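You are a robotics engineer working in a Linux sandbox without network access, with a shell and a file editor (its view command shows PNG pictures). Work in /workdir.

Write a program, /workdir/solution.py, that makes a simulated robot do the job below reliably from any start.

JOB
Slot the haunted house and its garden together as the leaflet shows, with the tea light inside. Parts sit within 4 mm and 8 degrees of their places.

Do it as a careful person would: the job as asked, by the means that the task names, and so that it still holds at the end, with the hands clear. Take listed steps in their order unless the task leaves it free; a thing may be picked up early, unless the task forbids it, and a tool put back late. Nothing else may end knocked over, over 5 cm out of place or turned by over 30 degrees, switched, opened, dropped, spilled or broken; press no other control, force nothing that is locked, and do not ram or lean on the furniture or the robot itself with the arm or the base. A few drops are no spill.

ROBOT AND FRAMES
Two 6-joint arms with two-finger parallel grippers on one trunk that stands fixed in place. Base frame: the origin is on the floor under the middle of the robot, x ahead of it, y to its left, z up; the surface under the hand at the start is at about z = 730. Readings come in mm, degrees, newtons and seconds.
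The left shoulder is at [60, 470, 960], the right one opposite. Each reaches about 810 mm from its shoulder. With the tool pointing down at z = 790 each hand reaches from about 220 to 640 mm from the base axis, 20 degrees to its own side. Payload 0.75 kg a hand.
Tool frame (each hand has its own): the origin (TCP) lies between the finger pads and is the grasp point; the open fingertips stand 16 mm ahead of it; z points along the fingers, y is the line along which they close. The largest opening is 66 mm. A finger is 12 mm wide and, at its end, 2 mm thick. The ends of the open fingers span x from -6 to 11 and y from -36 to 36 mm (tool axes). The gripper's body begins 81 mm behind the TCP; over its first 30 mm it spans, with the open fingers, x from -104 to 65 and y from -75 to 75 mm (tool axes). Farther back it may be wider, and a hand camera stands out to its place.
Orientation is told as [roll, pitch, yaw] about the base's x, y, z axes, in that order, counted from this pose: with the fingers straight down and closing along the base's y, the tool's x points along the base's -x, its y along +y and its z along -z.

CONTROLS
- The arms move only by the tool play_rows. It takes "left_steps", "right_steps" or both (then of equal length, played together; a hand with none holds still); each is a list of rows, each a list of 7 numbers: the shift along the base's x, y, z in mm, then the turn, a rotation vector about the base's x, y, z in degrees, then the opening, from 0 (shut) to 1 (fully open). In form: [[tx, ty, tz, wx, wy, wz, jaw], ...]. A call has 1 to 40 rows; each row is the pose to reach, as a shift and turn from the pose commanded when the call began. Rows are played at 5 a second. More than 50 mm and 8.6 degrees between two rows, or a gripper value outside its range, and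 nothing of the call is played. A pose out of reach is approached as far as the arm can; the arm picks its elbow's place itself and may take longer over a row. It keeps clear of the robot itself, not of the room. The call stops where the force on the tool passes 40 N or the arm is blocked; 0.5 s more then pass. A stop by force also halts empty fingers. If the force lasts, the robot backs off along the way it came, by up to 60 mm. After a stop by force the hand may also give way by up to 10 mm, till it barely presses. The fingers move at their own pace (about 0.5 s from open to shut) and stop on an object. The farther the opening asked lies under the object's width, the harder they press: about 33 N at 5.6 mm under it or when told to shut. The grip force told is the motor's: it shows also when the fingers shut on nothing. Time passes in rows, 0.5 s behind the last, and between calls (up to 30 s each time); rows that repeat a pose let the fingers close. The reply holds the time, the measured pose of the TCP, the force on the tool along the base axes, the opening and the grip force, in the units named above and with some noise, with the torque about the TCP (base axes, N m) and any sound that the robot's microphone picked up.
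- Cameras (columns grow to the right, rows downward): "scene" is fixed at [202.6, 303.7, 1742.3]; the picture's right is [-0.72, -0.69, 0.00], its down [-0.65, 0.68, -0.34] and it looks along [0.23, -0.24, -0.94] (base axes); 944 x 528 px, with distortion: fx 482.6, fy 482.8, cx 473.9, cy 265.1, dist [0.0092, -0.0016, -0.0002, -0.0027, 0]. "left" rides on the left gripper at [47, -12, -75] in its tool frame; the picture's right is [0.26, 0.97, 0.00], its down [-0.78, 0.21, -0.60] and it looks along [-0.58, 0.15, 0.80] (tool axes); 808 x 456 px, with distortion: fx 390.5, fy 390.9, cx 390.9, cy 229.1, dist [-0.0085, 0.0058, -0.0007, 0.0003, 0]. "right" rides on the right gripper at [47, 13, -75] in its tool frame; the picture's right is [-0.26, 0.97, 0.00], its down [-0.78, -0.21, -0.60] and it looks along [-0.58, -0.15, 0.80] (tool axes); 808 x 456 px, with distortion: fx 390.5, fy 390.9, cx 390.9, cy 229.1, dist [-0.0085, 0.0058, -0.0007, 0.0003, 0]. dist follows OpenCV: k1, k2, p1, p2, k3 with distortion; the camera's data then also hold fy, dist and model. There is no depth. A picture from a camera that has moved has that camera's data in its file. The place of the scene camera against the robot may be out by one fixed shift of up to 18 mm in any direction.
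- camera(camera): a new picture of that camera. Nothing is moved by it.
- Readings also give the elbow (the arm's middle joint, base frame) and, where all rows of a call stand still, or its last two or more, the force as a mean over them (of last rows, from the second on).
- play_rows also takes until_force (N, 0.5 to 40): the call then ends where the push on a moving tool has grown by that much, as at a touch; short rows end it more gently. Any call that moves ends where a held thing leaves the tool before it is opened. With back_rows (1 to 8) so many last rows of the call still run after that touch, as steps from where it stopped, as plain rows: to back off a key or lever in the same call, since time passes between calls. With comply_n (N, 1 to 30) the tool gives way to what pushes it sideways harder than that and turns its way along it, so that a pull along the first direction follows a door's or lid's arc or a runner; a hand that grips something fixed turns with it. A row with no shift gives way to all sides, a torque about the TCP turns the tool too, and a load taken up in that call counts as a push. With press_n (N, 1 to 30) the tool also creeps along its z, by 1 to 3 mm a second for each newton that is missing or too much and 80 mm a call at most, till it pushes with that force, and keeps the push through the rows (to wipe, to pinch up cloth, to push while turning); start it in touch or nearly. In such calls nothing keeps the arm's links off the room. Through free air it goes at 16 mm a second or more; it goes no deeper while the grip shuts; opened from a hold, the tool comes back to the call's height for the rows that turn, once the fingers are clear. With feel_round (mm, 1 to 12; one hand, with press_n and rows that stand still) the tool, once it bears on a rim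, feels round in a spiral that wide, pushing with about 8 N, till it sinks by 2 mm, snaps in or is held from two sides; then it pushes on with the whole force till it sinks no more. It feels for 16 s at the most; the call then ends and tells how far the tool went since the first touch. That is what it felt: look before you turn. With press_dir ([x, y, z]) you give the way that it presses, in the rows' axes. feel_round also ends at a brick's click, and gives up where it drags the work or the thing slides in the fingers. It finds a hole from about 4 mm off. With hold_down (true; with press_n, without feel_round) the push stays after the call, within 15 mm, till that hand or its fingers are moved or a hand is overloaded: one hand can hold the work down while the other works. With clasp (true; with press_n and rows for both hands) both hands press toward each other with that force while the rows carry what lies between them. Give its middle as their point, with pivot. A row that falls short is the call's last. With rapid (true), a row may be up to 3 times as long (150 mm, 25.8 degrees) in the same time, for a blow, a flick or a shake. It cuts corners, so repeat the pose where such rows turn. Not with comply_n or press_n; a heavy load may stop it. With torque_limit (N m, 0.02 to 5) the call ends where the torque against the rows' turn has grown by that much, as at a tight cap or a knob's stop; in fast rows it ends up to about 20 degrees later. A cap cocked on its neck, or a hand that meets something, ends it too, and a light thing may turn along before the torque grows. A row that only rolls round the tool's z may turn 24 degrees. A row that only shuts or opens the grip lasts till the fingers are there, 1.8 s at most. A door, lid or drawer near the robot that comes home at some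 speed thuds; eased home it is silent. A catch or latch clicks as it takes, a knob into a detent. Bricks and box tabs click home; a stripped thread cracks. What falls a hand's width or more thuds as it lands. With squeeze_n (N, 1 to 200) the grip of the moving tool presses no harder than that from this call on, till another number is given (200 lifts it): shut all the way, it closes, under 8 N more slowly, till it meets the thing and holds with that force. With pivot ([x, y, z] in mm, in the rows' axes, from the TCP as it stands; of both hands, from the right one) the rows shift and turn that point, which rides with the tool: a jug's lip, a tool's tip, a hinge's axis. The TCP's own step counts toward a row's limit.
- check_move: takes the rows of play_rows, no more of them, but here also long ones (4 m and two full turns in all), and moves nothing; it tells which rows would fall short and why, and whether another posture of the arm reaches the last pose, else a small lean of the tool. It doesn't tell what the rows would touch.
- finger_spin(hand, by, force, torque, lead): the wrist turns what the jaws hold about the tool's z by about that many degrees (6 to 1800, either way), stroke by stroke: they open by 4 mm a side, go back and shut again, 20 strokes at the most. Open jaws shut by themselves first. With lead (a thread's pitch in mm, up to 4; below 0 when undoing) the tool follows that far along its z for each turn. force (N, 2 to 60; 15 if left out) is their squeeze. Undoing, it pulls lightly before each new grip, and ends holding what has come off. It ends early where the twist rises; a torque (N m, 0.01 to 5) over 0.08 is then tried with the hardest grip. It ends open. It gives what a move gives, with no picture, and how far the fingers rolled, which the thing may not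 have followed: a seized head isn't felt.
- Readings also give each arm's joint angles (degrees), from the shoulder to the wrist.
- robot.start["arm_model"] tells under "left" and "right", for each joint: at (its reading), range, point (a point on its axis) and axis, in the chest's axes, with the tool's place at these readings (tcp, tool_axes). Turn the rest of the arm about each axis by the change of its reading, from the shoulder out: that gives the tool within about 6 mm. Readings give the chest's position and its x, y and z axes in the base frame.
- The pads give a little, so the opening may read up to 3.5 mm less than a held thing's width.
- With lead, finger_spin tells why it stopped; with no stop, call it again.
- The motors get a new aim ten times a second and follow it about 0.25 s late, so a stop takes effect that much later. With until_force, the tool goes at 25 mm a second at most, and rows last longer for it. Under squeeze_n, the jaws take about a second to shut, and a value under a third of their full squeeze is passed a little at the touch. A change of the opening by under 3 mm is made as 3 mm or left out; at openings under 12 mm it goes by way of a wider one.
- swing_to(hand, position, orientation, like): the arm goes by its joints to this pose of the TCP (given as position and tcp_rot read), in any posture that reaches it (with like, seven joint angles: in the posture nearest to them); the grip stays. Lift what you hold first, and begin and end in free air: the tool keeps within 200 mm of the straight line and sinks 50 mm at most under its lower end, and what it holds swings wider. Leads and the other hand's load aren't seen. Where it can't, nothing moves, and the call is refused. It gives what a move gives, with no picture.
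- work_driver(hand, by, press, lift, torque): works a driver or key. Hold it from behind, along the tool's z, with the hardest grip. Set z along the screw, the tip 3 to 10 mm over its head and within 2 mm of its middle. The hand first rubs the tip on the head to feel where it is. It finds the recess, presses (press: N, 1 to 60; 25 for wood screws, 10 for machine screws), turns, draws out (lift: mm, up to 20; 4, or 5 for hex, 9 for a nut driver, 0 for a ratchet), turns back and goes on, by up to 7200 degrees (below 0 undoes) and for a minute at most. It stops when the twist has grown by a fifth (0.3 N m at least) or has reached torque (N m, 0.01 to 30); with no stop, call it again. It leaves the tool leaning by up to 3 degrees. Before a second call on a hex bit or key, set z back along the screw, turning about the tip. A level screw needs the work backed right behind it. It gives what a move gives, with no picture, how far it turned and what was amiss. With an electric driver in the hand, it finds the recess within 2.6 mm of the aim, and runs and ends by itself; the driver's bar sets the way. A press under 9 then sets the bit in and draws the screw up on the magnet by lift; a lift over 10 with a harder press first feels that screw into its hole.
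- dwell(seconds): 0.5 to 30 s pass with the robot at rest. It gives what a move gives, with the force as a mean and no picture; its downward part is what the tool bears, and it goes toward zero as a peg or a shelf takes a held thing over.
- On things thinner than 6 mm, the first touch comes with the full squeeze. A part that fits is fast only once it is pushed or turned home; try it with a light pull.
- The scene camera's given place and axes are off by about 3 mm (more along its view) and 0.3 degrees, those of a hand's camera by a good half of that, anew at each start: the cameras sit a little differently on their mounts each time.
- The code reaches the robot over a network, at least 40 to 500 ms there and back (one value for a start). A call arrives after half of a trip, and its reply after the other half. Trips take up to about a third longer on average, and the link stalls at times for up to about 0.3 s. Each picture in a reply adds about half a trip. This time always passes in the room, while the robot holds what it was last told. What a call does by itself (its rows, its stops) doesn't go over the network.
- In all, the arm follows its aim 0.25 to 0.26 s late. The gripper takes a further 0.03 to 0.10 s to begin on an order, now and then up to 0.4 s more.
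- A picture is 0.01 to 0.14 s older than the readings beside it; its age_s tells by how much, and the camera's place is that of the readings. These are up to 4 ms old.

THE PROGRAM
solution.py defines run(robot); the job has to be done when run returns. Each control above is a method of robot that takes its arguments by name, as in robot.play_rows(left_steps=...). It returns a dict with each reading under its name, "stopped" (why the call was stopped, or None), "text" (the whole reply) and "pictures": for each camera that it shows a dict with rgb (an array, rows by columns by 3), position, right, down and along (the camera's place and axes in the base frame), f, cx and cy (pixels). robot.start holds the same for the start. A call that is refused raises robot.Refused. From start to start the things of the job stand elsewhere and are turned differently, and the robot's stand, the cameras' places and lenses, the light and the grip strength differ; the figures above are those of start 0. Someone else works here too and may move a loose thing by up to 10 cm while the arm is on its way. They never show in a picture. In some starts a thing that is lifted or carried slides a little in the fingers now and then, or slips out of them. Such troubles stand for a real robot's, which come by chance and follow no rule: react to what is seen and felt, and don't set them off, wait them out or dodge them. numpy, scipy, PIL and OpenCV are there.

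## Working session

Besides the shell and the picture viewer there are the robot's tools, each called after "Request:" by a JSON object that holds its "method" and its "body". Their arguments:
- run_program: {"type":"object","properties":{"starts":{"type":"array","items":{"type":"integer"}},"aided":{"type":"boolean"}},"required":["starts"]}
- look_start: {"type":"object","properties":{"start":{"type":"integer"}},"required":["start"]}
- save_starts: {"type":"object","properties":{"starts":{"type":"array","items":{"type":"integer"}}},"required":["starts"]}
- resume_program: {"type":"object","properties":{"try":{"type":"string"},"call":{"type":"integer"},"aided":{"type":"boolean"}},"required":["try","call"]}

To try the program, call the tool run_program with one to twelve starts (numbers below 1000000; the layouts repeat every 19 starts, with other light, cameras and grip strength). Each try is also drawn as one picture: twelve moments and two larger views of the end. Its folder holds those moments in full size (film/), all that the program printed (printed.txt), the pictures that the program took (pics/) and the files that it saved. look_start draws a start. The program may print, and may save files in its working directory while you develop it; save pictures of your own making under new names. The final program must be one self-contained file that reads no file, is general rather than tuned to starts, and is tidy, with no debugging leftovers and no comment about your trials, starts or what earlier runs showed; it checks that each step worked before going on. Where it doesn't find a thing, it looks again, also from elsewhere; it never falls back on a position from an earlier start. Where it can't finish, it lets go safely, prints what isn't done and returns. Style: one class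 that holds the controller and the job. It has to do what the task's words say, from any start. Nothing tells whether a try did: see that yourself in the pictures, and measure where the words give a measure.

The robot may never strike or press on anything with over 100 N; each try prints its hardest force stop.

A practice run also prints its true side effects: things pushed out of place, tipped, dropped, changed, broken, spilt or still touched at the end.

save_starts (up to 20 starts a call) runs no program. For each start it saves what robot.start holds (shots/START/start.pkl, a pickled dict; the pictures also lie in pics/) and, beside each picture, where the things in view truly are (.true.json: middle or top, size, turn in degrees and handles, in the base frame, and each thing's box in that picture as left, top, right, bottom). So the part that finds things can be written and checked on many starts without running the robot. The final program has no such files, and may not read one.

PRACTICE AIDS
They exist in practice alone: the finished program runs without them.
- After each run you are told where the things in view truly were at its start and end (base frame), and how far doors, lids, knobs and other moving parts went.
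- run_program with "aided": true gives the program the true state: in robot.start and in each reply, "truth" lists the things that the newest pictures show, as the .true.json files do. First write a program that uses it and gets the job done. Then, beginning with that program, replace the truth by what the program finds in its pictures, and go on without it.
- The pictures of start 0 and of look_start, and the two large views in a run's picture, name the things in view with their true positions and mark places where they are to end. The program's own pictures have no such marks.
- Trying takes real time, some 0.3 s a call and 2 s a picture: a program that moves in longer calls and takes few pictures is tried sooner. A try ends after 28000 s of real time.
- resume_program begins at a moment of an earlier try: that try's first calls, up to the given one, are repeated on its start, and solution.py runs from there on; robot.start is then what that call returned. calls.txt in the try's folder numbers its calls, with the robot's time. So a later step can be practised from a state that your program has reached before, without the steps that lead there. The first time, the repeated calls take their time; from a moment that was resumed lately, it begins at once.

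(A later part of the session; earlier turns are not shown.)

```bash
cd /workdir; wc -l src/*.py; cat src/h_job.py
```

```text
   121 src/a_geom.py
   109 src/b_arm.py
   301 src/c_shapes.py
   314 src/d_vision.py
   274 src/e_space.py
   534 src/f_job.py
   211 src/g_job.py
   514 src/h_job.py
  2378 total
    # ---- keeping track of things

    def find_slide(self, views, thing):
        """The set roof, and a thing on it, may have slid along the ridge: sees how far."""
        roof = self.named("roof")
        if self.is_set(roof) and rides_on(thing, roof):
            pose, rated = roof.local, []
            for roof.local in pose @ shift(np.outer((0, -5, 5, -10, 10, -15, 15), Y)):
                result = self.measure(views, [roof], [thing])
                rated.append((agreement(result, roof)[1] if result else 0, roof.local))
            roof.local = max(rated, key=lambda pair: pair[0])[1]

    def inspect(self, thing):
        """Whether a thing is about where it is thought to be; looks from another side if need be."""
        arm = self.idle_arm(world(thing)[:3, 3])
        anchors = [thing.parent] if self.is_set(thing) else []
        for _ in range(2):
            self.aim_at(arm, thing, anchors)
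            views = [self.look(arm)]
            self.find_slide(views, thing)
            if self.measure(views, [thing], search=24):
                return True
        return False

    def is_set(self, thing):
        return thing.parent is not None and root_of(thing) is self.base

    def seek(self, thing, reach):
        """Looks for a thing that stands by itself: round where it was, then farther out."""
        was, kind, rests = thing.local, thing.kind, thing.kind.rests
        centre = np.r_[carry(was, thing.shape.middle)[:2], self.mat]
        for view in itertools.chain(self.views_round(centre), self.survey_views(centre, reach)):
            searches = [(rests + kind.falls, self.mat - 3)]
            if thing.name not in BOARDS:
                boards = [self.base] + self.racks()
                self.measure([view], [], boards)
                nearest = min(boards, key=lambda board: length(board.local[:3, 3] - centre))
                searches += [(rests + kind.falls, nearest.local[2, 3])]
            if is_card(thing):
                searches += [([(shift(-thing.home[:3, 3]) @ thing.home, kind.key)], thing.home[2, 3])]
            for search in searches:
                if self.spot(thing, view, *search):
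                    attach(thing, self.board_under(thing) if is_card(thing) else None)
                    if self.inspect(thing):
                        return True
                thing.parent, thing.local = None, was
        return False

    def keep_track(self, thing):
        """Makes sure where a thing is. It may have been moved with its board, or by itself."""
        if self.inspect(thing):
            return
        board = root_of(thing)
        if board is not thing and (self.inspect(board) or self.seek(board, 160)):
            if self.inspect(thing):
                return
        loosen(thing)
        if not self.seek(thing, np.inf):
            raise RuntimeError(f"the {thing.name} is nowhere to be seen")

    def watch(self, arm, support):
        """Places a held part against its support, with both cameras."""
        for _ in range(3):
            views = [self.look(arm), self.look(arm.other)]
            self.find_slide(views[1:], support)
            if self.measure(views, [arm.held, support]):
                return
            self.aim_at(arm.other, arm.held, [support])
        raise RuntimeError(f"the {arm.held.name} isn't seen over the {support.name}")

    def find_in_hand(self, arm, then=None):
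        """Sees with the other camera how a part lies in the fingers; it may have swivelled."""
        part, pose = arm.held, arm.held.local
        for swivels in ([0], sorted(range(-90, 91, 15), key=abs)):
            self.aim_at(arm.other, part, then=then)
            view = self.look(arm.other)
            for part.local in turn(Y, np.array(swivels)) @ pose:
                if self.measure([view], [part], (), 30, [(part, LOOSE_PLAY), self.freedom(part)]):
                    return
            part.local = pose
        raise RuntimeError(f"the {part.name} isn't seen in the {arm.side} hand")

    def like_turn(self, part, goal):
        """Of a goal's turns in which a part looks alike, the one nearest to the part's."""
        goals = goal @ part.kind.turns
        return goals[length(step_of(inverse(goals) @ world(part))[:, 3:]).argmin()]

    def offset_from(self, part, goal):
        return step_of(inverse(self.like_turn(part, goal)) @ world(part))

    def has_entered(self, part, task):
        offset = self.offset_from(part, self.goal_of(task))
        room = 2.5 + offset[2] / 30 * bool(task.guide) + 5 * (task.name == "roof")
        return offset[2] < task.depth - 2 and length(offset[:2]) < room and length(offset[3:]) < 15

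    def sits_in_place(self, part, task):
        """Whether a part is well within its bounds, both on its support and over the base."""
        for goal in (self.goal_of(task), self.ideal_of(task)):
            offset = self.offset_from(part, goal)
            middle = carry(moved(offset), part.shape.middle) - part.shape.middle
            spin = offset[3:5] if part.name == "tea light" else offset[3:]
            if max(length(middle), length(offset[:3])) > 3.5 or offset[2] > 2 or length(spin) > 6:
                return False
        return True

    # ---- taking hold, and letting go

    def way_out(self, arm, hand, obstacles):
        """A pose near a given one that has more room, and a free straight way from it."""
        ways, lengths = unit([Z, Z - hand[:3, 2] * 1.01, -hand[:3, 2]]), np.arange(6, 80, 6)
        poses = (shift(ways[:, None] * lengths[:, None]) @ hand).reshape(-1, 4, 4)
        gaps = gaps_between(gripper(round(arm.width)), poses, obstacles, 14)
        gaps = np.where(joint_room(joints_for(arm.side, poses)) > -4, gaps, -99).reshape(3, -1)
        worth = gaps + 5 * np.sqrt(np.clip(np.minimum.accumulate(gaps, axis=1) + 1, 0, 9)) - lengths / 20
        worth += 3 * np.minimum(1, np.minimum.accumulate(gaps, axis=1))
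        return poses[worth.argmax()]

    def grip(self, arm, part, style, hold):
        """Closes the fingers on a part, with the hand at a pose in the part's frame."""
        giver = self.holder_of(part)
        self.set_opening(arm, style.opening)
        obstacles = self.obstacles(None) + (self.bodies(giver) if giver else [])
        above = inverse(world(part)) @ shift(7 * style.pinch * Z) @ world(part) @ hold
        stand_off = inverse(world(part)) @ self.way_out(arm, world(part) @ above, obstacles)
        self.travel(arm, joints_for(arm.side, world(part) @ stand_off))
        free = [(part, GIVEN_PLAY)] if giver else None
        if not self.measure([self.look(arm)], [], [part], 24, free) and not giver:
            raise RuntimeError(f"the {part.name} isn't where it was")
        poses = between(world(part) @ stand_off, world(part) @ above,
                        (0, 0, 0.1, 0.25, 0.4, 0.55, 0.7, 0.8, 0.9, 0.96, 1))
        if style.pinch:
            self.trace(arm, np.vstack([poses, straddling(world(part) @ hold, style)]), True)
            self.glide(arm, shift(-0.7 * Z) @ world(arm.hand), touching=True)
        else:
            self.trace(arm, poses)
        arm.opening, arm.style = 0, style
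        self.send(arm, [arm.command], squeeze_n=style.squeeze)
        if not self.holds_on(arm) or arm.width > style.opening - 1.5:
            self.let_go(arm, style.opening)
            raise RuntimeError(f"the {arm.side} hand missed the {part.name}")

    def holds_on(self, arm):
        return arm.width > max(0.8, arm.style.width - 7)

    def carry_off(self, arm, part, grasp):
        arm.held, arm.grip.local = part, PADS
        part.parent, part.local = arm.grip, inverse(grasp @ PADS)

    def let_go(self, arm, opening):
        """Eases off, opens the fingers and draws them clear."""
        self.glide(arm, world(arm.hand), touching=True)
        arm.held = None
        self.set_opening(arm, opening)
        obstacles = self.obstacles(None) + self.bodies(arm.other)
        self.glide(arm, self.way_out(arm, world(arm.hand), obstacles), 3)

    def stays_put(self, arm, board):
        """Whether a board is seen to lie level, rather than to hang on the part taken from it."""
        rest = board.local
        seen = self.measure([self.look(arm)], [], [board]) or self.inspect(board)
        change = step_of(inverse(rest) @ board.local)
        if change[2] > 7 or length(change[3:5]) > 2.5:
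            board.local, seen = rest, False
        return seen

    def lift(self, arm, board):
        """Lifts a gripped part; a card is rocked as it rises, lest its board come along."""
        part, hand = arm.held, world(arm.hand)
        rises = np.r_[0, 0, 0, 0, np.linspace(0.3, 13, 22), 17, 22, 27, LIFT]
        beat, size = np.arange(len(rises)) * np.pi / 3, (rises < 11) * is_card(part)
        rocking = turn(Z, 1.2 * size * np.sin(beat)) @ turn(X, size * np.sin(0.6 * beat))
        poses = shift(rises[:, None] * Z) @ world(part) @ rocking @ inverse(self.in_hand(arm))
        self.trace(arm, poses, True)
        if board and not self.stays_put(arm, board):
            self.glide(arm, hand, 2, True)
            attach(part, board)
            self.let_go(arm, arm.style.opening)
            raise RuntimeError(f"the {board.name} came along with the {part.name}")

    def drag(self, board, goal):
        """Slides the base by its rim, or a rack by one of its cards."""
        self.keep_track(board)
        handles = [board] if board is self.base else [t for t in self.things if t.parent is board]
        motion, options = goal @ inverse(board.local), []
        for handle in handles:
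            for start in self.starts(handle)[:2]:
                holds = start.twists @ start.style.grasps
                hands = world(handle) @ holds
                costs = (start.costs + awkwardness(start.arm.side, motion @ hands, LIFT)
                         + (hands[:, 2, 3] - self.mat) / 20
                         + length(hands[:, :2, 3] - board.local[:2, 3]) / 50)
                options.append((costs.min(), start.arm, handle, holds[costs.argmin()]))
        cost, arm, handle, hold = min(options, key=lambda option: option[0])
        if not np.isfinite(cost):
            raise RuntimeError(f"no hand can slide the {board.name}")
        self.grip(arm, handle, handle.kind.styles[0], hold)
        aim = world(arm.hand)
        for _ in range(2):
            start, rest = world(arm.hand), goal[:3, 3] - board.local[:3, 3]
            swing = (heading(goal[:2, 0]) - heading(board.local[:2, 0]) + 180) % 360 - 180
            if length(rest[:2]) < 5 and abs(swing) < 3:
                break
            aim = shift(rest * (1, 1, 0)) @ about(board.local[:3, 3], turn(Z, swing)) @ aim
            self.glide(arm, aim, 2.5, True)
            gone = world(arm.hand) @ inverse(start)
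            gone = shift((world(arm.hand) - start)[:3, 3] * (1, 1, 0)) @ about(start[:3, 3], turn(Z, heading(gone[:2, 0])))
            board.local = gone @ board.local
            if not self.measure([self.look(arm)], [], [board], 24):
                break
        self.let_go(arm, arm.style.opening)
        for thing in [board] + self.loose_parts():
            if gaps_between(board.shape, board.local[None], [thing])[0] < 3:
                self.keep_track(thing)

    def hand_over(self, giver, posture, take):
        taker, part = giver.other, giver.held
        self.travel(giver, posture)
        self.find_in_hand(giver, joints_for(taker.side, world(part) @ take @ BACKED_OFF))
        self.grip(taker, part, part.kind.styles[0], take)
        self.carry_off(taker, part, take)
        self.let_go(giver, giver.style.opening)

    # ---- setting a part

    def carry_through(self, arm, goal, poses):
        """Takes a held part through poses over a goal; tells how high above it the part ends."""
        self.trace(arm, goal @ poses @ inverse(self.in_hand(arm)), True)
        return (inverse(goal) @ world(arm.held))[2, 3]

    def nest(self, arm, goal, entry, attempt):
        """Works the held part's foot into its hole, by the handiest corner or by the next one."""
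        part, obstacles = arm.held, self.obstacles(arm.held) + self.bodies(arm.other)

        def cost(corner):
            poses = goal @ nesting(part.kind.peg, corner, entry)[(6, 19), :]
            hands = poses @ inverse(self.in_hand(arm))
            gap = min(gaps_between(gripper(round(arm.width)), hands, obstacles, 10).min(),
                      7 + gaps_between(part.shape, poses[:1], obstacles, 10)[0])
            lever = abs(inverse(self.in_hand(arm))[0, 3] - corner[0] * part.kind.peg.toe[0])
            return strain(joints_for(arm.side, hands)).sum() + 12 / max(0.1, gap) + lever / 30

        rated = sorted((cost(corner), corner) for corner in itertools.product((-1, 1), repeat=2))
        handy = [corner for price, corner in rated if price <= rated[0][0] + 6]
        poses = nesting(part.kind.peg, handy[attempt % len(handy)], entry, 1 + attempt / 8)
        now = inverse(goal) @ world(part)
        return self.carry_through(arm, goal, np.vstack([between(now, poses[0], (0, 0.5)), poses]))

    def feel_in(self, arm, goal, entry, width):
        """Sets the held card's tabs on their slots. Where they bear on the rim, it presses them
        on and feels round in a spiral till they sink."""
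        now = inverse(goal) @ world(arm.held)
        poses = shift(np.outer(entry + np.linspace(HOVER, -3, 14), Z))
        poses = np.vstack([between(now, poses[0], (0, 0.5)), poses])
        if self.carry_through(arm, goal, poses) > entry - 1.5:
            way = yielding_way(arm.side, arm.joints, self.in_hand(arm)[:3, 3])
            self.note(self.robot.play_rows(**{arm.side + "_steps": [[0] * 7] * 3}, press_n=4,
                                           press_dir=way.tolist(), feel_round=width))
            self.take_command(arm)
        return (inverse(goal) @ world(arm.held))[2, 3]

    def work_down(self, arm, goal, task, attempt):
        """Lowers the held part in short stretches for as long as it sinks. Where it has stuck
        before, it is eased off first and swayed."""
        rise, beat = (inverse(goal) @ world(arm.held))[2, 3], np.arange(11) * np.pi / 2
        sways = min(attempt / 2, 1.5) * np.minimum(1, np.arange(11)[::-1] / 3)
        hug, ease = world(self.base)[:3, :3] @ task.hug, min(4, task.depth / 4) * bool(attempt)
        while True:
            rises, ease = np.linspace(rise + ease - 1, max(rise - 11, -2.5), 11), 0
            poses = (shift(np.c_[sways * np.sin(beat * 0.6), sways * np.sin(beat), rises])
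                     @ shift(np.outer(np.abs(rises - 22) < 13, hug @ goal[:3, :3]))
                     @ turn(Z, 0.5 * sways * np.sin(beat * 0.75)))
            rise = self.carry_through(arm, goal, poses)
            if rises[-1] < -2 or rise > rises[-1] + 7:
                return

    def true_up(self, arm, goal):
        """Slides the roof along its ridge, by itself or by the part in its chimney."""
        aim = shift(0.5 * Z) @ world(arm.hand)
        for _ in range(5):
            self.glide(arm, aim, 1, True)
            miss = (inverse(goal) @ world(arm.held))[1, 3]
            if abs(miss) < 0.7:
                return
            aim = shift(-miss * goal[:3, 1]) @ aim

    def seat(self, arm, task):
        """Brings a held part over its place and works it home, while the other hand watches."""
        part, support, entry = arm.held, self.named(task.on), task.depth
        guide = self.named(task.guide or task.on)
        twist = self.holds(part, self.goal_of(task), self.as_held(arm), task)[arm.side].twists[0]
        entered = self.has_entered(part, task)
        if not entered:
            hover = shift((entry + HOVER) * Z) @ self.goal_of(task) @ twist
            self.travel(arm, joints_for(arm.side, hover @ inverse(self.in_hand(arm))))
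        self.aim_at(arm.other, part, [support if entered else guide])
        self.watch(arm, support if entered else guide)
        for attempt in range(6):
            goal = self.goal_of(task) @ twist
            before, entered = self.offset_from(part, goal), self.has_entered(part, task)
            if not entered and part.kind.peg and is_card(part):
                entered = self.feel_in(arm, goal, entry, min(5 + 2 * attempt, 9)) < entry - 1.5
            elif not entered and part.kind.peg:
                entered = self.nest(arm, goal, entry, attempt) < entry - 1.5
            elif not entered:
                mouth = self.like_turn(part, world(guide) @ turn(Z, 90)) if task.guide else goal
                heights = np.r_[np.arange(before[2], entry, 6), entry + np.array([8, 8, 6, 4])]
                self.carry_through(arm, mouth, shift(heights[:, None] * Z))
                entered = True
            ideal = self.like_turn(part, self.ideal_of(task))
            if entered:
                self.work_down(arm, ideal, task, attempt)
            if entered and task.slides:
                self.true_up(arm, ideal)
            self.watch(arm, support if self.has_entered(part, task) else guide)
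            offset = self.offset_from(part, self.goal_of(task))
            at_rest = abs(offset[2] - before[2]) < 0.8
            if task.slides and attempt < 3 and abs(self.offset_from(part, self.ideal_of(task))[1]) > 1.6:
                continue
            if offset[2] < (2.2 if at_rest else 1.2) and length(offset[:2]) < 2.5:
                return
        raise RuntimeError(f"the {part.name} doesn't go home")

    def stand_down(self, arm, task):
        """Stands a held solid on a level top, to wait there."""
        part, spot = arm.held, self.goal_of(task)
        spot = spot @ self.holds(part, spot, self.as_held(arm), task)[arm.side].twists[0]
        self.travel(arm, joints_for(arm.side, shift(HOVER * Z) @ spot @ inverse(self.in_hand(arm))))
        self.find_in_hand(arm)
        self.carry_through(arm, spot, shift(np.outer(np.linspace(HOVER, -5, 12), Z)))
        self.release(arm, None)

    def release(self, arm, support):
        part = arm.held
        attach(part, support)
        part.play = SLOTTED_PLAY if support else LOOSE_PLAY
        openings = (arm.style.opening, (arm.style.opening + arm.style.snug) // 2)
        roomy = [opening for opening in openings
                 if crowding(world(arm.hand)[None], LIFT, opening, self.obstacles(part))[0] < 1.5]
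        self.let_go(arm, max(roomy + [arm.style.snug]))
        if not self.measure([self.look(arm.other)], [part]):
            self.keep_track(part)

    def make_room(self, part, task, cost):
        """Slides a rack if that makes a part in it or behind it much easier to fetch."""
        rack = min(self.racks(), key=lambda rack: length((world(part) - rack.local)[:3, 3]))
        if (min(start.costs.min() for start in self.starts(part)) > 5 + 5 * lies_flat(part)
                and any(thing.parent is rack and not lies_flat(thing) for thing in self.things)):
            pose = self.best_rack_pose(rack, part, task, cost)
            if pose is not None:
                self.drag(rack, pose)
                return True
        return False

    def advance(self, part, task):
        """Does the next thing that brings a part nearer to its place."""
        plan, holder = self.plan(part, task), self.holder_of(part)
        if not holder and self.make_room(part, task, plan.cost):
            return
        if not np.isfinite(plan.cost):
            raise RuntimeError(f"no grasp takes the {part.name} to its place")
        arm, style = plan.start.arm, plan.start.style
        if not holder:
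            board, grasp = part.parent, style.grasps[plan.index]
            self.grip(arm, part, style, plan.start.twists[plan.index] @ grasp)
            self.carry_off(arm, part, grasp)
            if not (plan.way == "straight" and self.has_entered(part, task)):
                self.lift(arm, None if style.pinch else board)
        if plan.way == "handover":
            self.hand_over(arm, plan.posture, plan.take)
        elif plan.task.depth:
            self.seat(arm, plan.task)
            self.release(arm, self.named(plan.task.on))
        else:
            self.stand_down(arm, plan.task)

    def recover(self, task):
        """After a mishap: draws the hands clear, and sees what they still hold."""
        for arm in self.arms:
            part = arm.held
            if part and not self.holds_on(arm):
                loosen(part)
                low = carry(part.local, part.shape.cloud)[:, 2].min()
                arm.held, part.local = None, shift((self.mat + 2 - low) * Z) @ part.local
            if not arm.held:
                self.let_go(arm, max(arm.opening, min(FULL_OPENING, round(arm.width) + 16)))
        for arm in filter(lambda arm: arm.held, self.arms):
            low = carry(world(arm.held), arm.held.shape.cloud)[:, 2].min()
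            rise = np.clip(self.goal_of(task)[2, 3] + task.depth + LIFT - low, 1, task.depth + LIFT)
            self.glide(arm, shift(rise * Z) @ world(arm.hand), 3, True)
            self.take_command(arm)
            self.find_in_hand(arm)
            self.keep_track(self.named(task.on))

    def persist(self, action, task):
        """Repeats an action till it tells that it is done, and recovers from mishaps on the way."""
        shaken = False
        for _ in range(12):
            try:
                if shaken:
                    self.recover(task)
                shaken = False
                if action():
                    return
            except Exception as mishap:
                print(f"At the {task.name}: {mishap}.")
                shaken = True
        raise RuntimeError(f"the {task.name} doesn't get to its place")

    def set_part(self, task):
        taken = [part for number, part in self.set_parts.items() if number != task.number]
        part = max((thing for thing in self.things
                    if thing.name == task.name and not any(thing is other for other in taken)),
                   key=lambda thing: abs(world(thing)[1, 3]))

        def is_home():
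            return not self.holder_of(part) and self.sits_in_place(part, task)

        def go_on():
            if not self.holder_of(part):
                self.keep_track(part)
            if not is_home():
                self.advance(part, task)
            return is_home()

        self.persist(go_on, task)
        attach(part, self.named(task.on))
        self.set_parts[task.number] = part

    def place_base(self):
        pose = self.best_base_pose()
        if pose is not None:
            self.drag(self.base, pose)
        return True

    def check_work(self):
        """Looks the set parts over from both sides, and strikes off those that have shifted. The
        walls can't have while the roof is on them."""
        views, shifted = [], []
        for arm in self.arms:
            self.aim_at(arm, self.base)
            views.append(self.look(arm))
            self.park(arm)
        self.find_slide(views, self.named("roof"))
        for task in (task for task in LEAFLET[:0:-1] if task.number in self.set_parts):
            part = self.set_parts[task.number]
            seen = (self.measure(views, [part], search=0) and self.sits_in_place(part, task)
                    or self.inspect(part))
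            roofed = seen and task.name == "roof" and self.has_entered(part, task)
            if not (seen and self.sits_in_place(part, task) or roofed and "bat" in shifted):
                shifted.append(task.name)
                del self.set_parts[task.number]
            if roofed:
                break
        return True

    def get_ready(self):
        if not self.things:
            for arm in self.arms:
                self.take_command(arm)
            self.find_base()
        if self.mat is None:
            self.calibrate()
        self.survey()
        return True

    def assemble(self):
        """Goes through the leaflet's open steps and checks the work, in up to three rounds."""
        for _ in range(3):
            try:
                for task in LEAFLET:
                    if task.number not in self.set_parts:
                        if len(self.set_parts) == 1:
                            self.persist(self.place_base, task)
                        self.set_part(task)
            except RuntimeError as mishap:
                print(f"Looking the work over: {mishap}.")
                for arm in filter(lambda arm: arm.held, self.arms):
                    self.put_down(arm)
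            self.persist(self.check_work, LEAFLET[-1])
            if len(self.set_parts) == len(LEAFLET):
                return

    def put_down(self, arm):
        """Lays a held part on the mat, where there is room."""
        part, hand = arm.held, world(arm.hand)
        low = min(carry(world(part), part.shape.cloud)[:, 2].min(), hand[2, 3] - FINGERTIP)
        steps = grid(range(280, 520, 20), range(-400, 401, 20), [self.mat + LIFT])
        steps -= (*hand[:2, 3], low)
        joints = joints_for(arm.side, shift(steps[np.argsort(length(steps))]) @ hand)
        joints = joints[joint_room(joints) > 0]
        self.travel(arm, *joints[self.clearance(arm, joints, self.obstacles(part)) > LIFT - 8][:5])
        self.glide(arm, shift((1 - LIFT) * Z) @ world(arm.hand), 3, True)
        loosen(part)
        self.let_go(arm, arm.style.opening)

    def run(self):
        try:
            self.persist(self.get_ready, LEAFLET[0])
            self.assemble()
        except RuntimeError as mishap:
            print(f"Stopping: {mishap}.")
        for arm in self.arms:
            try:
                if arm.held:
                    self.put_down(arm)
                self.park(arm)
            except Exception as mishap:
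                print(f"The {arm.side} hand isn't clear: {mishap}.")
        undone = [task.name for task in LEAFLET if task.number not in self.set_parts]
        print("Not done: " + ", ".join(undone) + "." if undone else "All parts are in their places.")


def run(robot):
    HouseBuilder(robot).run()
```

```bash
cd /workdir; cat src/a_geom.py src/b_arm.py src/e_space.py
```

```text
"""Slots a card haunted house and its garden together, as its leaflet shows.

Lengths are in mm and angles in degrees. Every thing, hand and camera is a
frame in one tree. Edge models of the things are fitted to the pictures of the
hand cameras, which places the things and calibrates the arms. One hand sets a
part while the other watches; a part that no single arm can both fetch and set
changes hands on its way.
"""
import functools
import itertools
from types import SimpleNamespace as Record

import cv2
import numpy as np
from scipy.optimize import least_squares
from scipy.spatial import ConvexHull
from scipy.spatial.transform import Rotation

# ------------------------------------------------------------------ geometry

X, Y, Z = np.eye(3)


def length(vectors):
    return np.linalg.norm(vectors, axis=-1)


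def unit(vectors):
    return np.asarray(vectors, float) / length(vectors)[..., None]


def shift(offset):
    """The pose, or poses, for a shift."""
    pose = np.tile(np.eye(4), np.shape(offset)[:-1] + (1, 1))
    pose[..., :3, 3] = offset
    return pose


def turn(axis, degrees):
    """The pose, or poses, for a turn about a unit axis."""
    x, y, z = axis
    cross = np.array([[0, -z, y, 0], [z, 0, -x, 0], [-y, x, 0, 0], [0, 0, 0, 0]])
    angle = np.radians(degrees)[..., None, None]
    return np.eye(4) + np.sin(angle) * cross + (1 - np.cos(angle)) * (cross @ cross)


def moved(step):
    """The pose for a shift and a rotation vector."""
    pose = shift(step[:3])
    pose[:3, :3] = cv2.Rodrigues(np.radians(np.asarray(step[3:], float)))[0]
    return pose


def step_of(pose):
    """The shift and the rotation vector of a pose, or of poses."""
    spin = Rotation.from_matrix(pose[..., :3, :3]).as_rotvec(degrees=True)
    return np.concatenate([pose[..., :3, 3], spin], axis=-1)


inverse = np.linalg.inv


def carry(pose, points):
    """Points of a frame, or of frames, in the parent frame."""
    turned = np.asarray(points, float) @ np.swapaxes(pose[..., :3, :3], -1, -2)
    return turned + (pose[:3, 3] if pose.ndim == 2 else pose[..., None, :3, 3])


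def from_axes(x, y, z, origin=(0, 0, 0)):
    left, _, right = np.linalg.svd(np.array([x, y, z], float).T)
    pose = shift(origin)
    pose[:3, :3] = left @ right
    return pose


def about(point, pose):
    """The same turn, made about a point."""
    return shift(point) @ pose @ shift(-np.asarray(point, float))


def between(start, end, shares):
    """Poses on the straight way from one pose to another."""
    step = step_of(inverse(start) @ end)
    return np.array([start @ moved(step * share) for share in shares])


def grid(*axes):
    return np.stack(np.meshgrid(*axes, indexing="ij"), axis=-1).reshape(-1, len(axes))


def heading(vectors):
    return np.degrees(np.arctan2(vectors[..., 1], vectors[..., 0]))


def angle_between(a, b):
    return np.degrees(np.arccos(np.clip((unit(a) * unit(b)).sum(-1), -1, 1)))


def frame(name, parent=None, local=np.eye(4), **details):
    return Record(identity=object(), name=name, parent=parent, local=local, **details)


def world(node):
    return node.local if node.parent is None else world(node.parent) @ node.local


def root_of(node):
    return node if node.parent is None else root_of(node.parent)


def rides_on(node, other):
    return node is not None and (node is other or rides_on(node.parent, other))


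def attach(node, parent):
    """Hangs a frame under another one, or under none, without moving it."""
    pose = world(node)
    node.parent = parent
    node.local = pose if parent is None else inverse(world(parent)) @ pose


# ---------------------------------------------------------------------- arms

MIRROR = {"left": -1, "right": 1}
TOOL_DOWN = np.diag([-1.0, 1.0, -1.0, 1.0])
UPPER_ARM, FOREARM, WRIST_TO_TOOL = np.array([59.55, 0, 300]), 300.0, 199.8
JOINT_LOW = np.array([-100, -90, 24, -165, 14, -168])
JOINT_HIGH = np.array([120, 66, 165, 165, 118, 168])
# (joint that carries it, kg, place in that joint's frame)
MASSES = [(1, 0.8, (39, 0, 195)), (2, 0.75, (0, 0, 165)), (5, 0.75, (-20, 0, 95))]
SAG, LOAD_STICTION = np.array([[0, 0.15, 0.18, 0.4, 0, 0], [0, 0.1, 0.12, 0, 0, 0]])
STICTION = np.array([0.1, 0.15, 0.15, 0.22, 0.3, 0.2])
FULL_OPENING, FINGERTIP = 66.0, 16.0


def shoulder(side):
    return np.array([60.0, -470.0 * MIRROR[side], 960.0])


def joint_axes(side):
    roll = MIRROR[side] * Z
    return roll, Y, Y, roll, Y, roll


def joint_frames(side, joints):
    offsets = shoulder(side), 0 * Z, UPPER_ARM, FOREARM * Z, 0 * Z, 0 * Z
    frames, pose = [], np.eye(4)
    for offset, axis, angle in zip(offsets, joint_axes(side), np.moveaxis(joints, -1, 0)):
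        pose = pose @ shift(offset) @ turn(axis, angle)
        frames.append(pose)
    return frames


def tool_pose(side, joints):
    return joint_frames(side, joints)[-1] @ shift(WRIST_TO_TOOL * Z)


def joints_for(side, poses):
    """The joint angles for tool poses, elbow up; NaN where out of reach."""
    wrist = poses[..., :3, 3] - WRIST_TO_TOOL * poses[..., :3, 2] - shoulder(side)
    span, upper = length(wrist), length(UPPER_ARM)
    crook = np.degrees(np.arctan2(UPPER_ARM[0], UPPER_ARM[2]))
    with np.errstate(invalid="ignore"):
        bend = np.arccos((span ** 2 - upper ** 2 - FOREARM ** 2) / (2 * upper * FOREARM))
        rise = np.arccos((span ** 2 + upper ** 2 - FOREARM ** 2) / (2 * upper * span))
    waist, elbow = heading(wrist), np.degrees(bend) + crook
    lift = angle_between(wrist, Z) - np.degrees(rise) - crook
    rest = turn(Y, -lift - elbow) @ turn(Z, -waist) @ poses
    twist, pitch = heading(rest[..., :3, 2]), angle_between(rest[..., :3, 2], Z)
    roll = heading(rest[..., 2, :2] * (-1, 1))
    sign = MIRROR[side]
    return np.stack([sign * waist, lift, elbow, sign * twist, pitch, sign * roll], axis=-1)


def joint_room(joints):
    """How far the joints are from their nearest limit; below zero beyond it."""
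    room = np.minimum(joints - JOINT_LOW, JOINT_HIGH - joints).min(-1)
    short_of_forearm = 95 + 1.2 * np.maximum(0, 150 - np.abs(joints[..., 5])) - joints[..., 4]
    return np.nan_to_num(np.minimum(room, short_of_forearm), nan=-99.0)


def strain(joints):
    """A cost for postures near the limits; infinite well beyond them."""
    room = joint_room(joints)
    cost = (np.maximum(0, 24 - room) / 14) ** 2 + (np.maximum(0, 5 - room) / 3) ** 2
    return np.where(room > -4, cost, np.inf)


def gravity_loads(side, joints, masses=MASSES):
    """The torque of the arm's own weight, or of other masses, on each joint, in N m."""
    frames = joint_frames(side, joints)
    loads = np.zeros(np.shape(joints))
    for carrier, mass, place in masses:
        centre = frames[carrier][..., :3, :] @ (*place, 1)
        for j, axis in enumerate(joint_axes(side)[:carrier + 1]):
            lever, hinge = centre - frames[j][..., :3, 3], frames[j][..., :3, :3] @ axis
            moment = lever[..., 0] * hinge[..., 1] - lever[..., 1] * hinge[..., 0]
            loads[..., j] += 0.00981 * mass * moment
    return loads


def joint_errors(side, calibration, joints):
    """How far the links stand from the motors' readings: offsets, and flex under load."""
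    return calibration[:6] + calibration[6:12] * gravity_loads(side, joints)


def joint_lag(side, joints, ways):
    """How far the soft joints rest from their command after moving the given ways (-1 to 1)."""
    loads = gravity_loads(side, joints)
    return SAG * loads - ways * (STICTION + LOAD_STICTION * np.abs(loads))


def yielding_way(side, joints, point):
    """The way that a point of the tool gives under a weight. The soft arm presses straight down
    when its command creeps this way."""
    loads = gravity_loads(side, joints, [(5, 1, point + WRIST_TO_TOOL * Z)])
    ends = carry(tool_pose(side, np.array([joints, joints + SAG * loads])), [point])
    return unit(ends[1, 0] - ends[0, 0])


def read_pose(reply, side):
    pose = shift(reply[side + "_position"])
    pose[:3, :3] = Rotation.from_euler("xyz", reply[side + "_tcp_rot"], degrees=True).as_matrix()
    return pose @ TOOL_DOWN


def picture_pose(picture):
    return from_axes(picture["right"], picture["down"], picture["along"], picture["position"])


# ---------------------------------------------------------- parts and grasps

ROOMY, LIFT, HOVER = 60.0, 30.0, 13.0
BOARDS = ("base", "rack", "leaflet")


def distance_to(model, points):
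    """About how far points of a model's frame lie outside it."""
    points = points.astype(np.float32)
    gaps = [functools.reduce(np.maximum, (points @ plane[:3] + plane[3]
                                          for plane in planes.astype(np.float32)))
            for planes in model.blocks]
    if model.sheet is not None:
        beside = -on_sheet(model.sheet, points[..., 0], points[..., 2])
        gaps.append(np.hypot(np.maximum(np.abs(points[..., 1]) - CARD / 2, 0), np.maximum(beside, 0)))
    return functools.reduce(np.minimum, gaps)


def gaps_between(model, poses, obstacles, enough=ROOMY):
    """For each pose of a model, its distance from the nearest obstacle, up to enough."""
    gaps = np.full(len(poses), float(enough))
    for obstacle in obstacles:
        relative = inverse(world(obstacle)) @ poses
        distance = distance_to(obstacle.shape, carry(relative, model.middle[None])[:, 0])
        near = np.flatnonzero((distance < model.radius + gaps) & (gaps > 0))
        for chunk in np.array_split(near, 1 + len(near) // 200) if len(near) else ():
            distance = distance_to(obstacle.shape, carry(relative[chunk], model.centres))
            bound = np.minimum(gaps[chunk], (distance + model.reaches).min(1))
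            rows, bunches = np.nonzero(distance - model.reaches < bound[:, None])
            found = distance_to(obstacle.shape, carry(relative[chunk[rows]], model.bunches[bunches]))
            np.minimum.at(gaps, chunk[rows], (found - model.paddings[bunches]).min(-1))
    return gaps


def floor_at(z):
    below = Record(blocks=[np.array([[0, 0, 1, 0]])], sheet=None)
    return frame("floor", None, shift(z * Z), shape=below)


STAND = frame("stand", shape=Record(blocks=[np.array([[1, 0, 0, -180], [0, 0, 1, -840]])], sheet=None))


def crowding(hands, rise, opening, obstacles):
    """A cost for how near a gripper comes to things as it rises from each pose."""
    gaps = np.full(len(hands), 11.5)
    for height in np.linspace(0, rise, 2 + int(rise / 25)):
        free = gaps > 0
        gaps[free] = np.minimum(gaps[free], gaps_between(
            gripper(opening), shift(height * Z) @ hands[free], obstacles, 11.5))
    return np.where(gaps > 0, 12 / (np.abs(gaps) + 0.5) - 1, np.inf)


def awkwardness(side, hands, rise):
    """A cost for an arm's postures as it rises from each pose."""
    low, high = (strain(joints_for(side, shift(height * Z) @ hands)) for height in (0, rise))
    return low + 0.3 * high + (angle_between(hands[:, :3, 2], -Z) / 50) ** 2


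def varied(poses, costs, count):
    """The indices of the cheapest poses, leaving out those much like a cheaper one."""
    order = np.argsort(costs)[:np.isfinite(costs).sum()]
    cells = np.c_[poses[order, :3, 3] / 10, poses[order, :3, 2] * 5, poses[order, :3, 0]].round()
    return order[np.sort(np.unique(cells, axis=0, return_index=True)[1])][:count]


def grasps_at(points, yaws, bite, leans=np.arange(0, 360, 5)):
    """Tool poses round closing axes that pass through points; the tips reach bite beyond."""
    approach = turn(Y, leans) @ TOOL_DOWN @ shift((-2.5, 0, bite - FINGERTIP))
    axes = shift(np.array(points, float))[:, None] @ turn(Z, np.array(yaws, float))
    return (axes[:, :, None] @ approach).reshape(-1, 4, 4)


def style(width, grasps, costs=0, slack=16, squeeze=200, pinch=False, weak=False):
    """A way to hold a thing that is so wide between the fingers: its grasps, and their costs.
    A weak one will do to carry the thing, but not to work it into its place."""
    return Record(width=width, grasps=grasps, costs=costs + np.zeros(len(grasps)), pinch=pinch,
                  opening=min(FULL_OPENING, round(width + slack)), snug=round(width + 5),
                  squeeze=squeeze, weak=weak or pinch)


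def by_faces(model):
    """The grasps by a card's faces that keep enough of it between the pads, even if it sags."""
    pitch = max(4.0, model.radius / 12)
    points = grid(np.arange(-13, 14) * pitch, [0], np.arange(-4, 115, pitch))
    grasps = grasps_at(points[on_sheet(model.sheet, points[:, 0], points[:, 2]) > 1], [0], 5)

    def covered(across, along, sag=0):
        spots = carry(grasps, grid(across, [0], along))
        return (on_sheet(model.sheet, spots[..., 0], spots[..., 2] + sag) > 0).mean(1)

    pads, sagged = (covered((-2.5, 2.5, 7.5), range(-3, 16, 3), sag) for sag in (0, 12))
    good = ((pads > 0.48) & (covered((-2.5, 2.5, 7.5), (10, 14)) > 0.8)
            & (covered([2.5], (-10, -30)) == 0))
    centres = carry(grasps, [(2.5, 0, 8)])[:, 0]
    costs = (5 * (1 - pads) ** 2 + 2 * (1 - sagged) ** 2 + length(centres - model.middle) / 80
             + (centres[:, 0] / 22) ** 2)
    return style(CARD, grasps[good], costs[good])


def by_edges(model):
    """The gentle pinches by two edges that lift a card where it lies flat: a style for each width."""
    leans, across, along = np.arange(-45, 46, 15), np.arange(-6, 7, 2), np.arange(-90, 90, 0.5)
    raised = np.tile(6 * np.abs(np.sin(np.radians(leans))), 2)[:, None] * Z
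    hands, found = shift(raised) @ grasps_at([-CARD / 2 * Z], (0, 180), 0, leans), {}
    for angle, offset in grid(np.arange(0, 180, 15), np.arange(-51, 52, 3)):
        strip = shift(model.middle) @ turn(X, 90) @ turn(Z, angle) @ shift(offset * X)
        points = carry(strip, grid(across, along, [0]))
        inside = (on_sheet(model.sheet, points[:, 0], points[:, 2]) > 0).reshape(len(across), -1)
        ends = np.flatnonzero(np.diff(inside.any(0)))
        for first, last in itertools.product(ends[::2], ends[1::2]):
            width, bearing = 3 * round((last - first) / 6), inside[:, (first + 2, last - 1)]
            opposed = across[bearing.all(1)]
            if 9 <= width < FULL_OPENING and len(opposed) and abs(opposed.mean()) < 4.5:
                cost = (6 - 3 * bearing.mean() + abs(opposed.mean()) / 4 + abs(offset) / 15
                        + max(0, width - 52) / 4)
                middle = strip @ shift((along[first] + along[last] + 0.5) / 2 * Y)
                found.setdefault(width, []).append((middle @ hands, np.full(len(hands), cost)))
    return [style(width, *map(np.concatenate, zip(*pinches)), squeeze=6, pinch=True)
            for width, pinches in found.items()]


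def straddling(hand, style):
    """The poses by which open fingers come down on the ground at both sides of a flat card. Where
    it barely fits between them, one comes down first and pushes it clear of the other."""
    aside = max(0, 5.5 - (style.opening - style.width) / 2)
    stages = [(aside, 7, 1), (aside, -1.5, 1), (-aside, -1.5, 1), (-aside, -3, 0), (-aside, -3, 0)]
    sideways, heights, tilts = (np.interp(np.arange(23), (0, 7, 14, 20, 22), values)
                                for values in zip(*stages))
    leaning = about((0, style.opening / 2, FINGERTIP), turn(X, 1.3 * aside * tilts))
    return shift(heights[:, None] * Z) @ hand @ shift(sideways[:, None] * Y) @ leaning


def peg(toe, tilts, inset, overrun):
    """How a part finds its hole: tilted so that one toe is lowest, it comes down so far inside
    the hole's corner, and slides so far against that corner."""
    return Record(toe=np.array(toe), tilts=np.array(tilts), inset=np.array(inset),
                  overrun=np.array(overrun))


def tab_peg(model):
    foot = np.abs(model.cloud[model.cloud[:, 2] < 1 - TAB, 0]).max(initial=0)
    tilt = np.degrees(1.25 / foot) if foot > 20 else 0
    return peg((foot, CARD / 2, -TAB), (tilt, 12), (0, 1.8), (0, 3)) if foot else None


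def block_peg(half_width, bottom):
    return peg((half_width, half_width, bottom), (7, 7), (4, 4), (2.7, 2.7))


def nesting(peg, corner, entry, sweep=1.0):
    """The poses over its place by which a peg comes down, slides into a corner, and rights itself."""
    inset, overrun = np.array([-peg.inset, peg.overrun]) * corner * sweep
    stages = [(0, 0, entry + HOVER, 0), (*inset, entry + 3, 1), (*inset, entry - 2.5, 1),
              (*overrun, entry - 2.7, 1), (*overrun / 2, entry - 5, 0.4), (0, 0, entry - 6, 0)]
    steps = np.array([np.interp(np.arange(31), (0, 6, 11, 19, 26, 30), values)
                      for values in zip(*stages)]).T
    tilts = steps[:, 3:] * peg.tilts * corner
    return shift(steps[:, :3]) @ about(peg.toe * (*corner, 1),
                                       turn(X, -tilts[:, 1]) @ turn(Y, tilts[:, 0]))


def resting(model, tilt, key):
    """How a thing rests on a level top after a tilt, and the colour that gives it away there."""
    pose = moved((0, 0, 0, *tilt))
    pivot = carry(pose, key.point if key else model.middle)
    return shift(-np.r_[pivot[:2], carry(pose, model.cloud)[:, 2].min()]) @ pose, key


def kind(model, turns, styles=(), peg=None, key=None, falls=()):
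    """What things of one kind share: they look alike after each of so many turns about their z,
    are held in those styles, the usual one first, and may lie tilted in those ways after a fall."""
    return Record(shape=model, turns=turn(Z, np.arange(turns) * 360 / turns), styles=styles,
                  peg=peg, key=key, rests=[resting(model, 0 * Z, key)],
                  falls=[resting(model, tilt, key) for tilt in falls])


def part_kind(model, turns, styles, *traits, **more):
    """A kind, without the grasps in which the open gripper would touch the part itself."""
    for way in styles:
        gaps = gaps_between(gripper(way.opening), way.grasps, [frame("part", shape=model)], 8)
        free = gaps > (min(2, (way.opening - way.width) / 2 - 1.5) if way.pinch else 5)
        way.grasps, way.costs = way.grasps[free], way.costs[free]
    return kind(model, turns, [way for way in styles if len(way.grasps)], *traits, **more)


def card_kind(model):
    key = key_colour(model.colour, model.middle[2], model.radius / 2, 0.2)
    found = part_kind(model, 2, [by_faces(model), *by_edges(model)], tab_peg(model), key, [90 * X])
    found.rests = []
    return found


def kinds():
    def stacked(width, heights, bite, yaws=(0,), cost=0, rising_cost=0, **more):
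        grasps = grasps_at([(0, 0, z) for z in heights], yaws, bite)
        costs = cost + rising_cost * (np.array(heights) - heights[0])
        return [style(width, grasps, np.repeat(costs, len(grasps) // len(heights)), **more)]

    leans = np.arange(-40, 41, 5)
    rims = np.vstack([grasps_at([(-142.25, 50, -1.5)], (90, 270), 3.5, leans),
                      grasps_at([(-116, 84.25, -1.5)], (0, 180), 3.5, leans)])
    found = {
        **{name: card_kind(model) for name, model in cards().items()},
        "tea light": part_kind(tea_light(), 24, stacked(36, (12, 14), 5, rising_cost=0.35),
                               block_peg(12.7, 0), falls=[90 * Y]),
        "roof": part_kind(roof(), 2, stacked(20, (66, 70, 74, 78), 8, (0, 90), rising_cost=0.15),
                          key=key_colour(BRICK, 78, 8, 0.5), falls=[90 * X, 118 * Y]),
        "tower": part_kind(tower(), 4, stacked(36, range(20, 105, 12), 9), block_peg(18, 0)),
        "cap": part_kind(cap(), 4, stacked(43.2, (6, 8), 6, squeeze=15)
                         + stacked(27, [32], 2, cost=5, squeeze=8, weak=True), block_peg(13, -9),
                         key_colour(ORANGE, 25, 12, 0.4), [52 * Y, 113 * Y]),
        "base": kind(garden(), 1, [style(15.5, rims, slack=30)], key=key_colour(GREEN, 0, 70, 0.25)),
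        "rack": kind(slab(82.5, 120.5, WOOD, GRAIN), 2, key=key_colour(WOOD, 0, 60, 0.4)),
        "leaflet": kind(leaflet(), 1)}
    found["tower"].rests.append(resting(tower(), 90 * Y, key_colour(YELLOW, 66, 36, 0.015)))
    return found


def is_card(thing):
    return thing.shape.sheet is not None


def lies_flat(thing):
    return is_card(thing) and abs(world(thing)[2, 1]) > 0.5


def give_of(part, pose, seated):
    """How a grasp may be off a part's true pose: a card leans in its slot, a loose solid
    swivels in the closing fingers."""
    if is_card(part) and abs(pose[2, 1]) < 0.5:
        return about(-TAB / 2 * Z, turn(X, np.array([0, -2.5, 2.5])))
    return turn(Z, np.array([0.0] if seated or len(part.kind.turns) != 4 else [0, -14, 14]))


def reach_costs(part):
    """Roughly, how awkward it is for each arm to take a part from above."""
    hands = world(part) @ part.kind.turns[:, None] @ part.kind.styles[0].grasps[::5]
    hands = hands[hands[..., 2, 2] < -0.55]
    return [awkwardness(side, hands, LIFT).min(initial=99) for side in MIRROR]


def at(x, y, z, yaw=0):
    return shift((x, y, z)) @ turn(Z, yaw)


def step(name, on, place, depth, guide=None, slides=False, hug=0 * Z, numbers=itertools.count()):
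    """A part, what it is set on, its place there, and how far it goes into that place. It may be
    guided there by a part that it crosses, be free to slide along the roof's ridge, or hug an
    edge that leads it into its slit."""
    return Record(name=name, on=on, place=place, depth=depth, guide=guide, slides=slides, hug=hug,
                  number=next(numbers))


LEAFLET = [
    step("tea light", "base", at(-15, 38, -4), 4),
    step("window wall", "base", at(-15, 72, 0), TAB),
    step("door wall", "base", at(-15, 4, 0), TAB),
    step("side wall", "base", at(-57, 38, 0, 90), 62, hug=2 * X),
    step("side wall", "base", at(27, 38, 0, 90), 62, hug=-2 * X),
    step("roof", "base", at(-15, 38, 55.5), 12, slides=True),
    step("bat", "roof", at(0, 0, 84.4), TAB, slides=True),
    step("tower", "base", at(-116, 50, -10), 10),
    step("cap", "tower", at(0, 0, 114), 9),
    step("black tree", "base", at(98, 52, 0), TAB),
    step("brown tree", "base", at(98, 52, 0, 90), 102, guide="black tree"),
    step("gravestone", "base", at(56, -38, 0), TAB),
    step("gravestone", "base", at(116, -38, 0), TAB),
    step("pumpkin", "base", at(-62, -38, 0), TAB),
    step("ghost", "base", at(-118, -38, 0), TAB),
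    step("fence", "base", at(-95, -82, 0), TAB),
    step("fence", "base", at(84, -82, 0), TAB),
]
```

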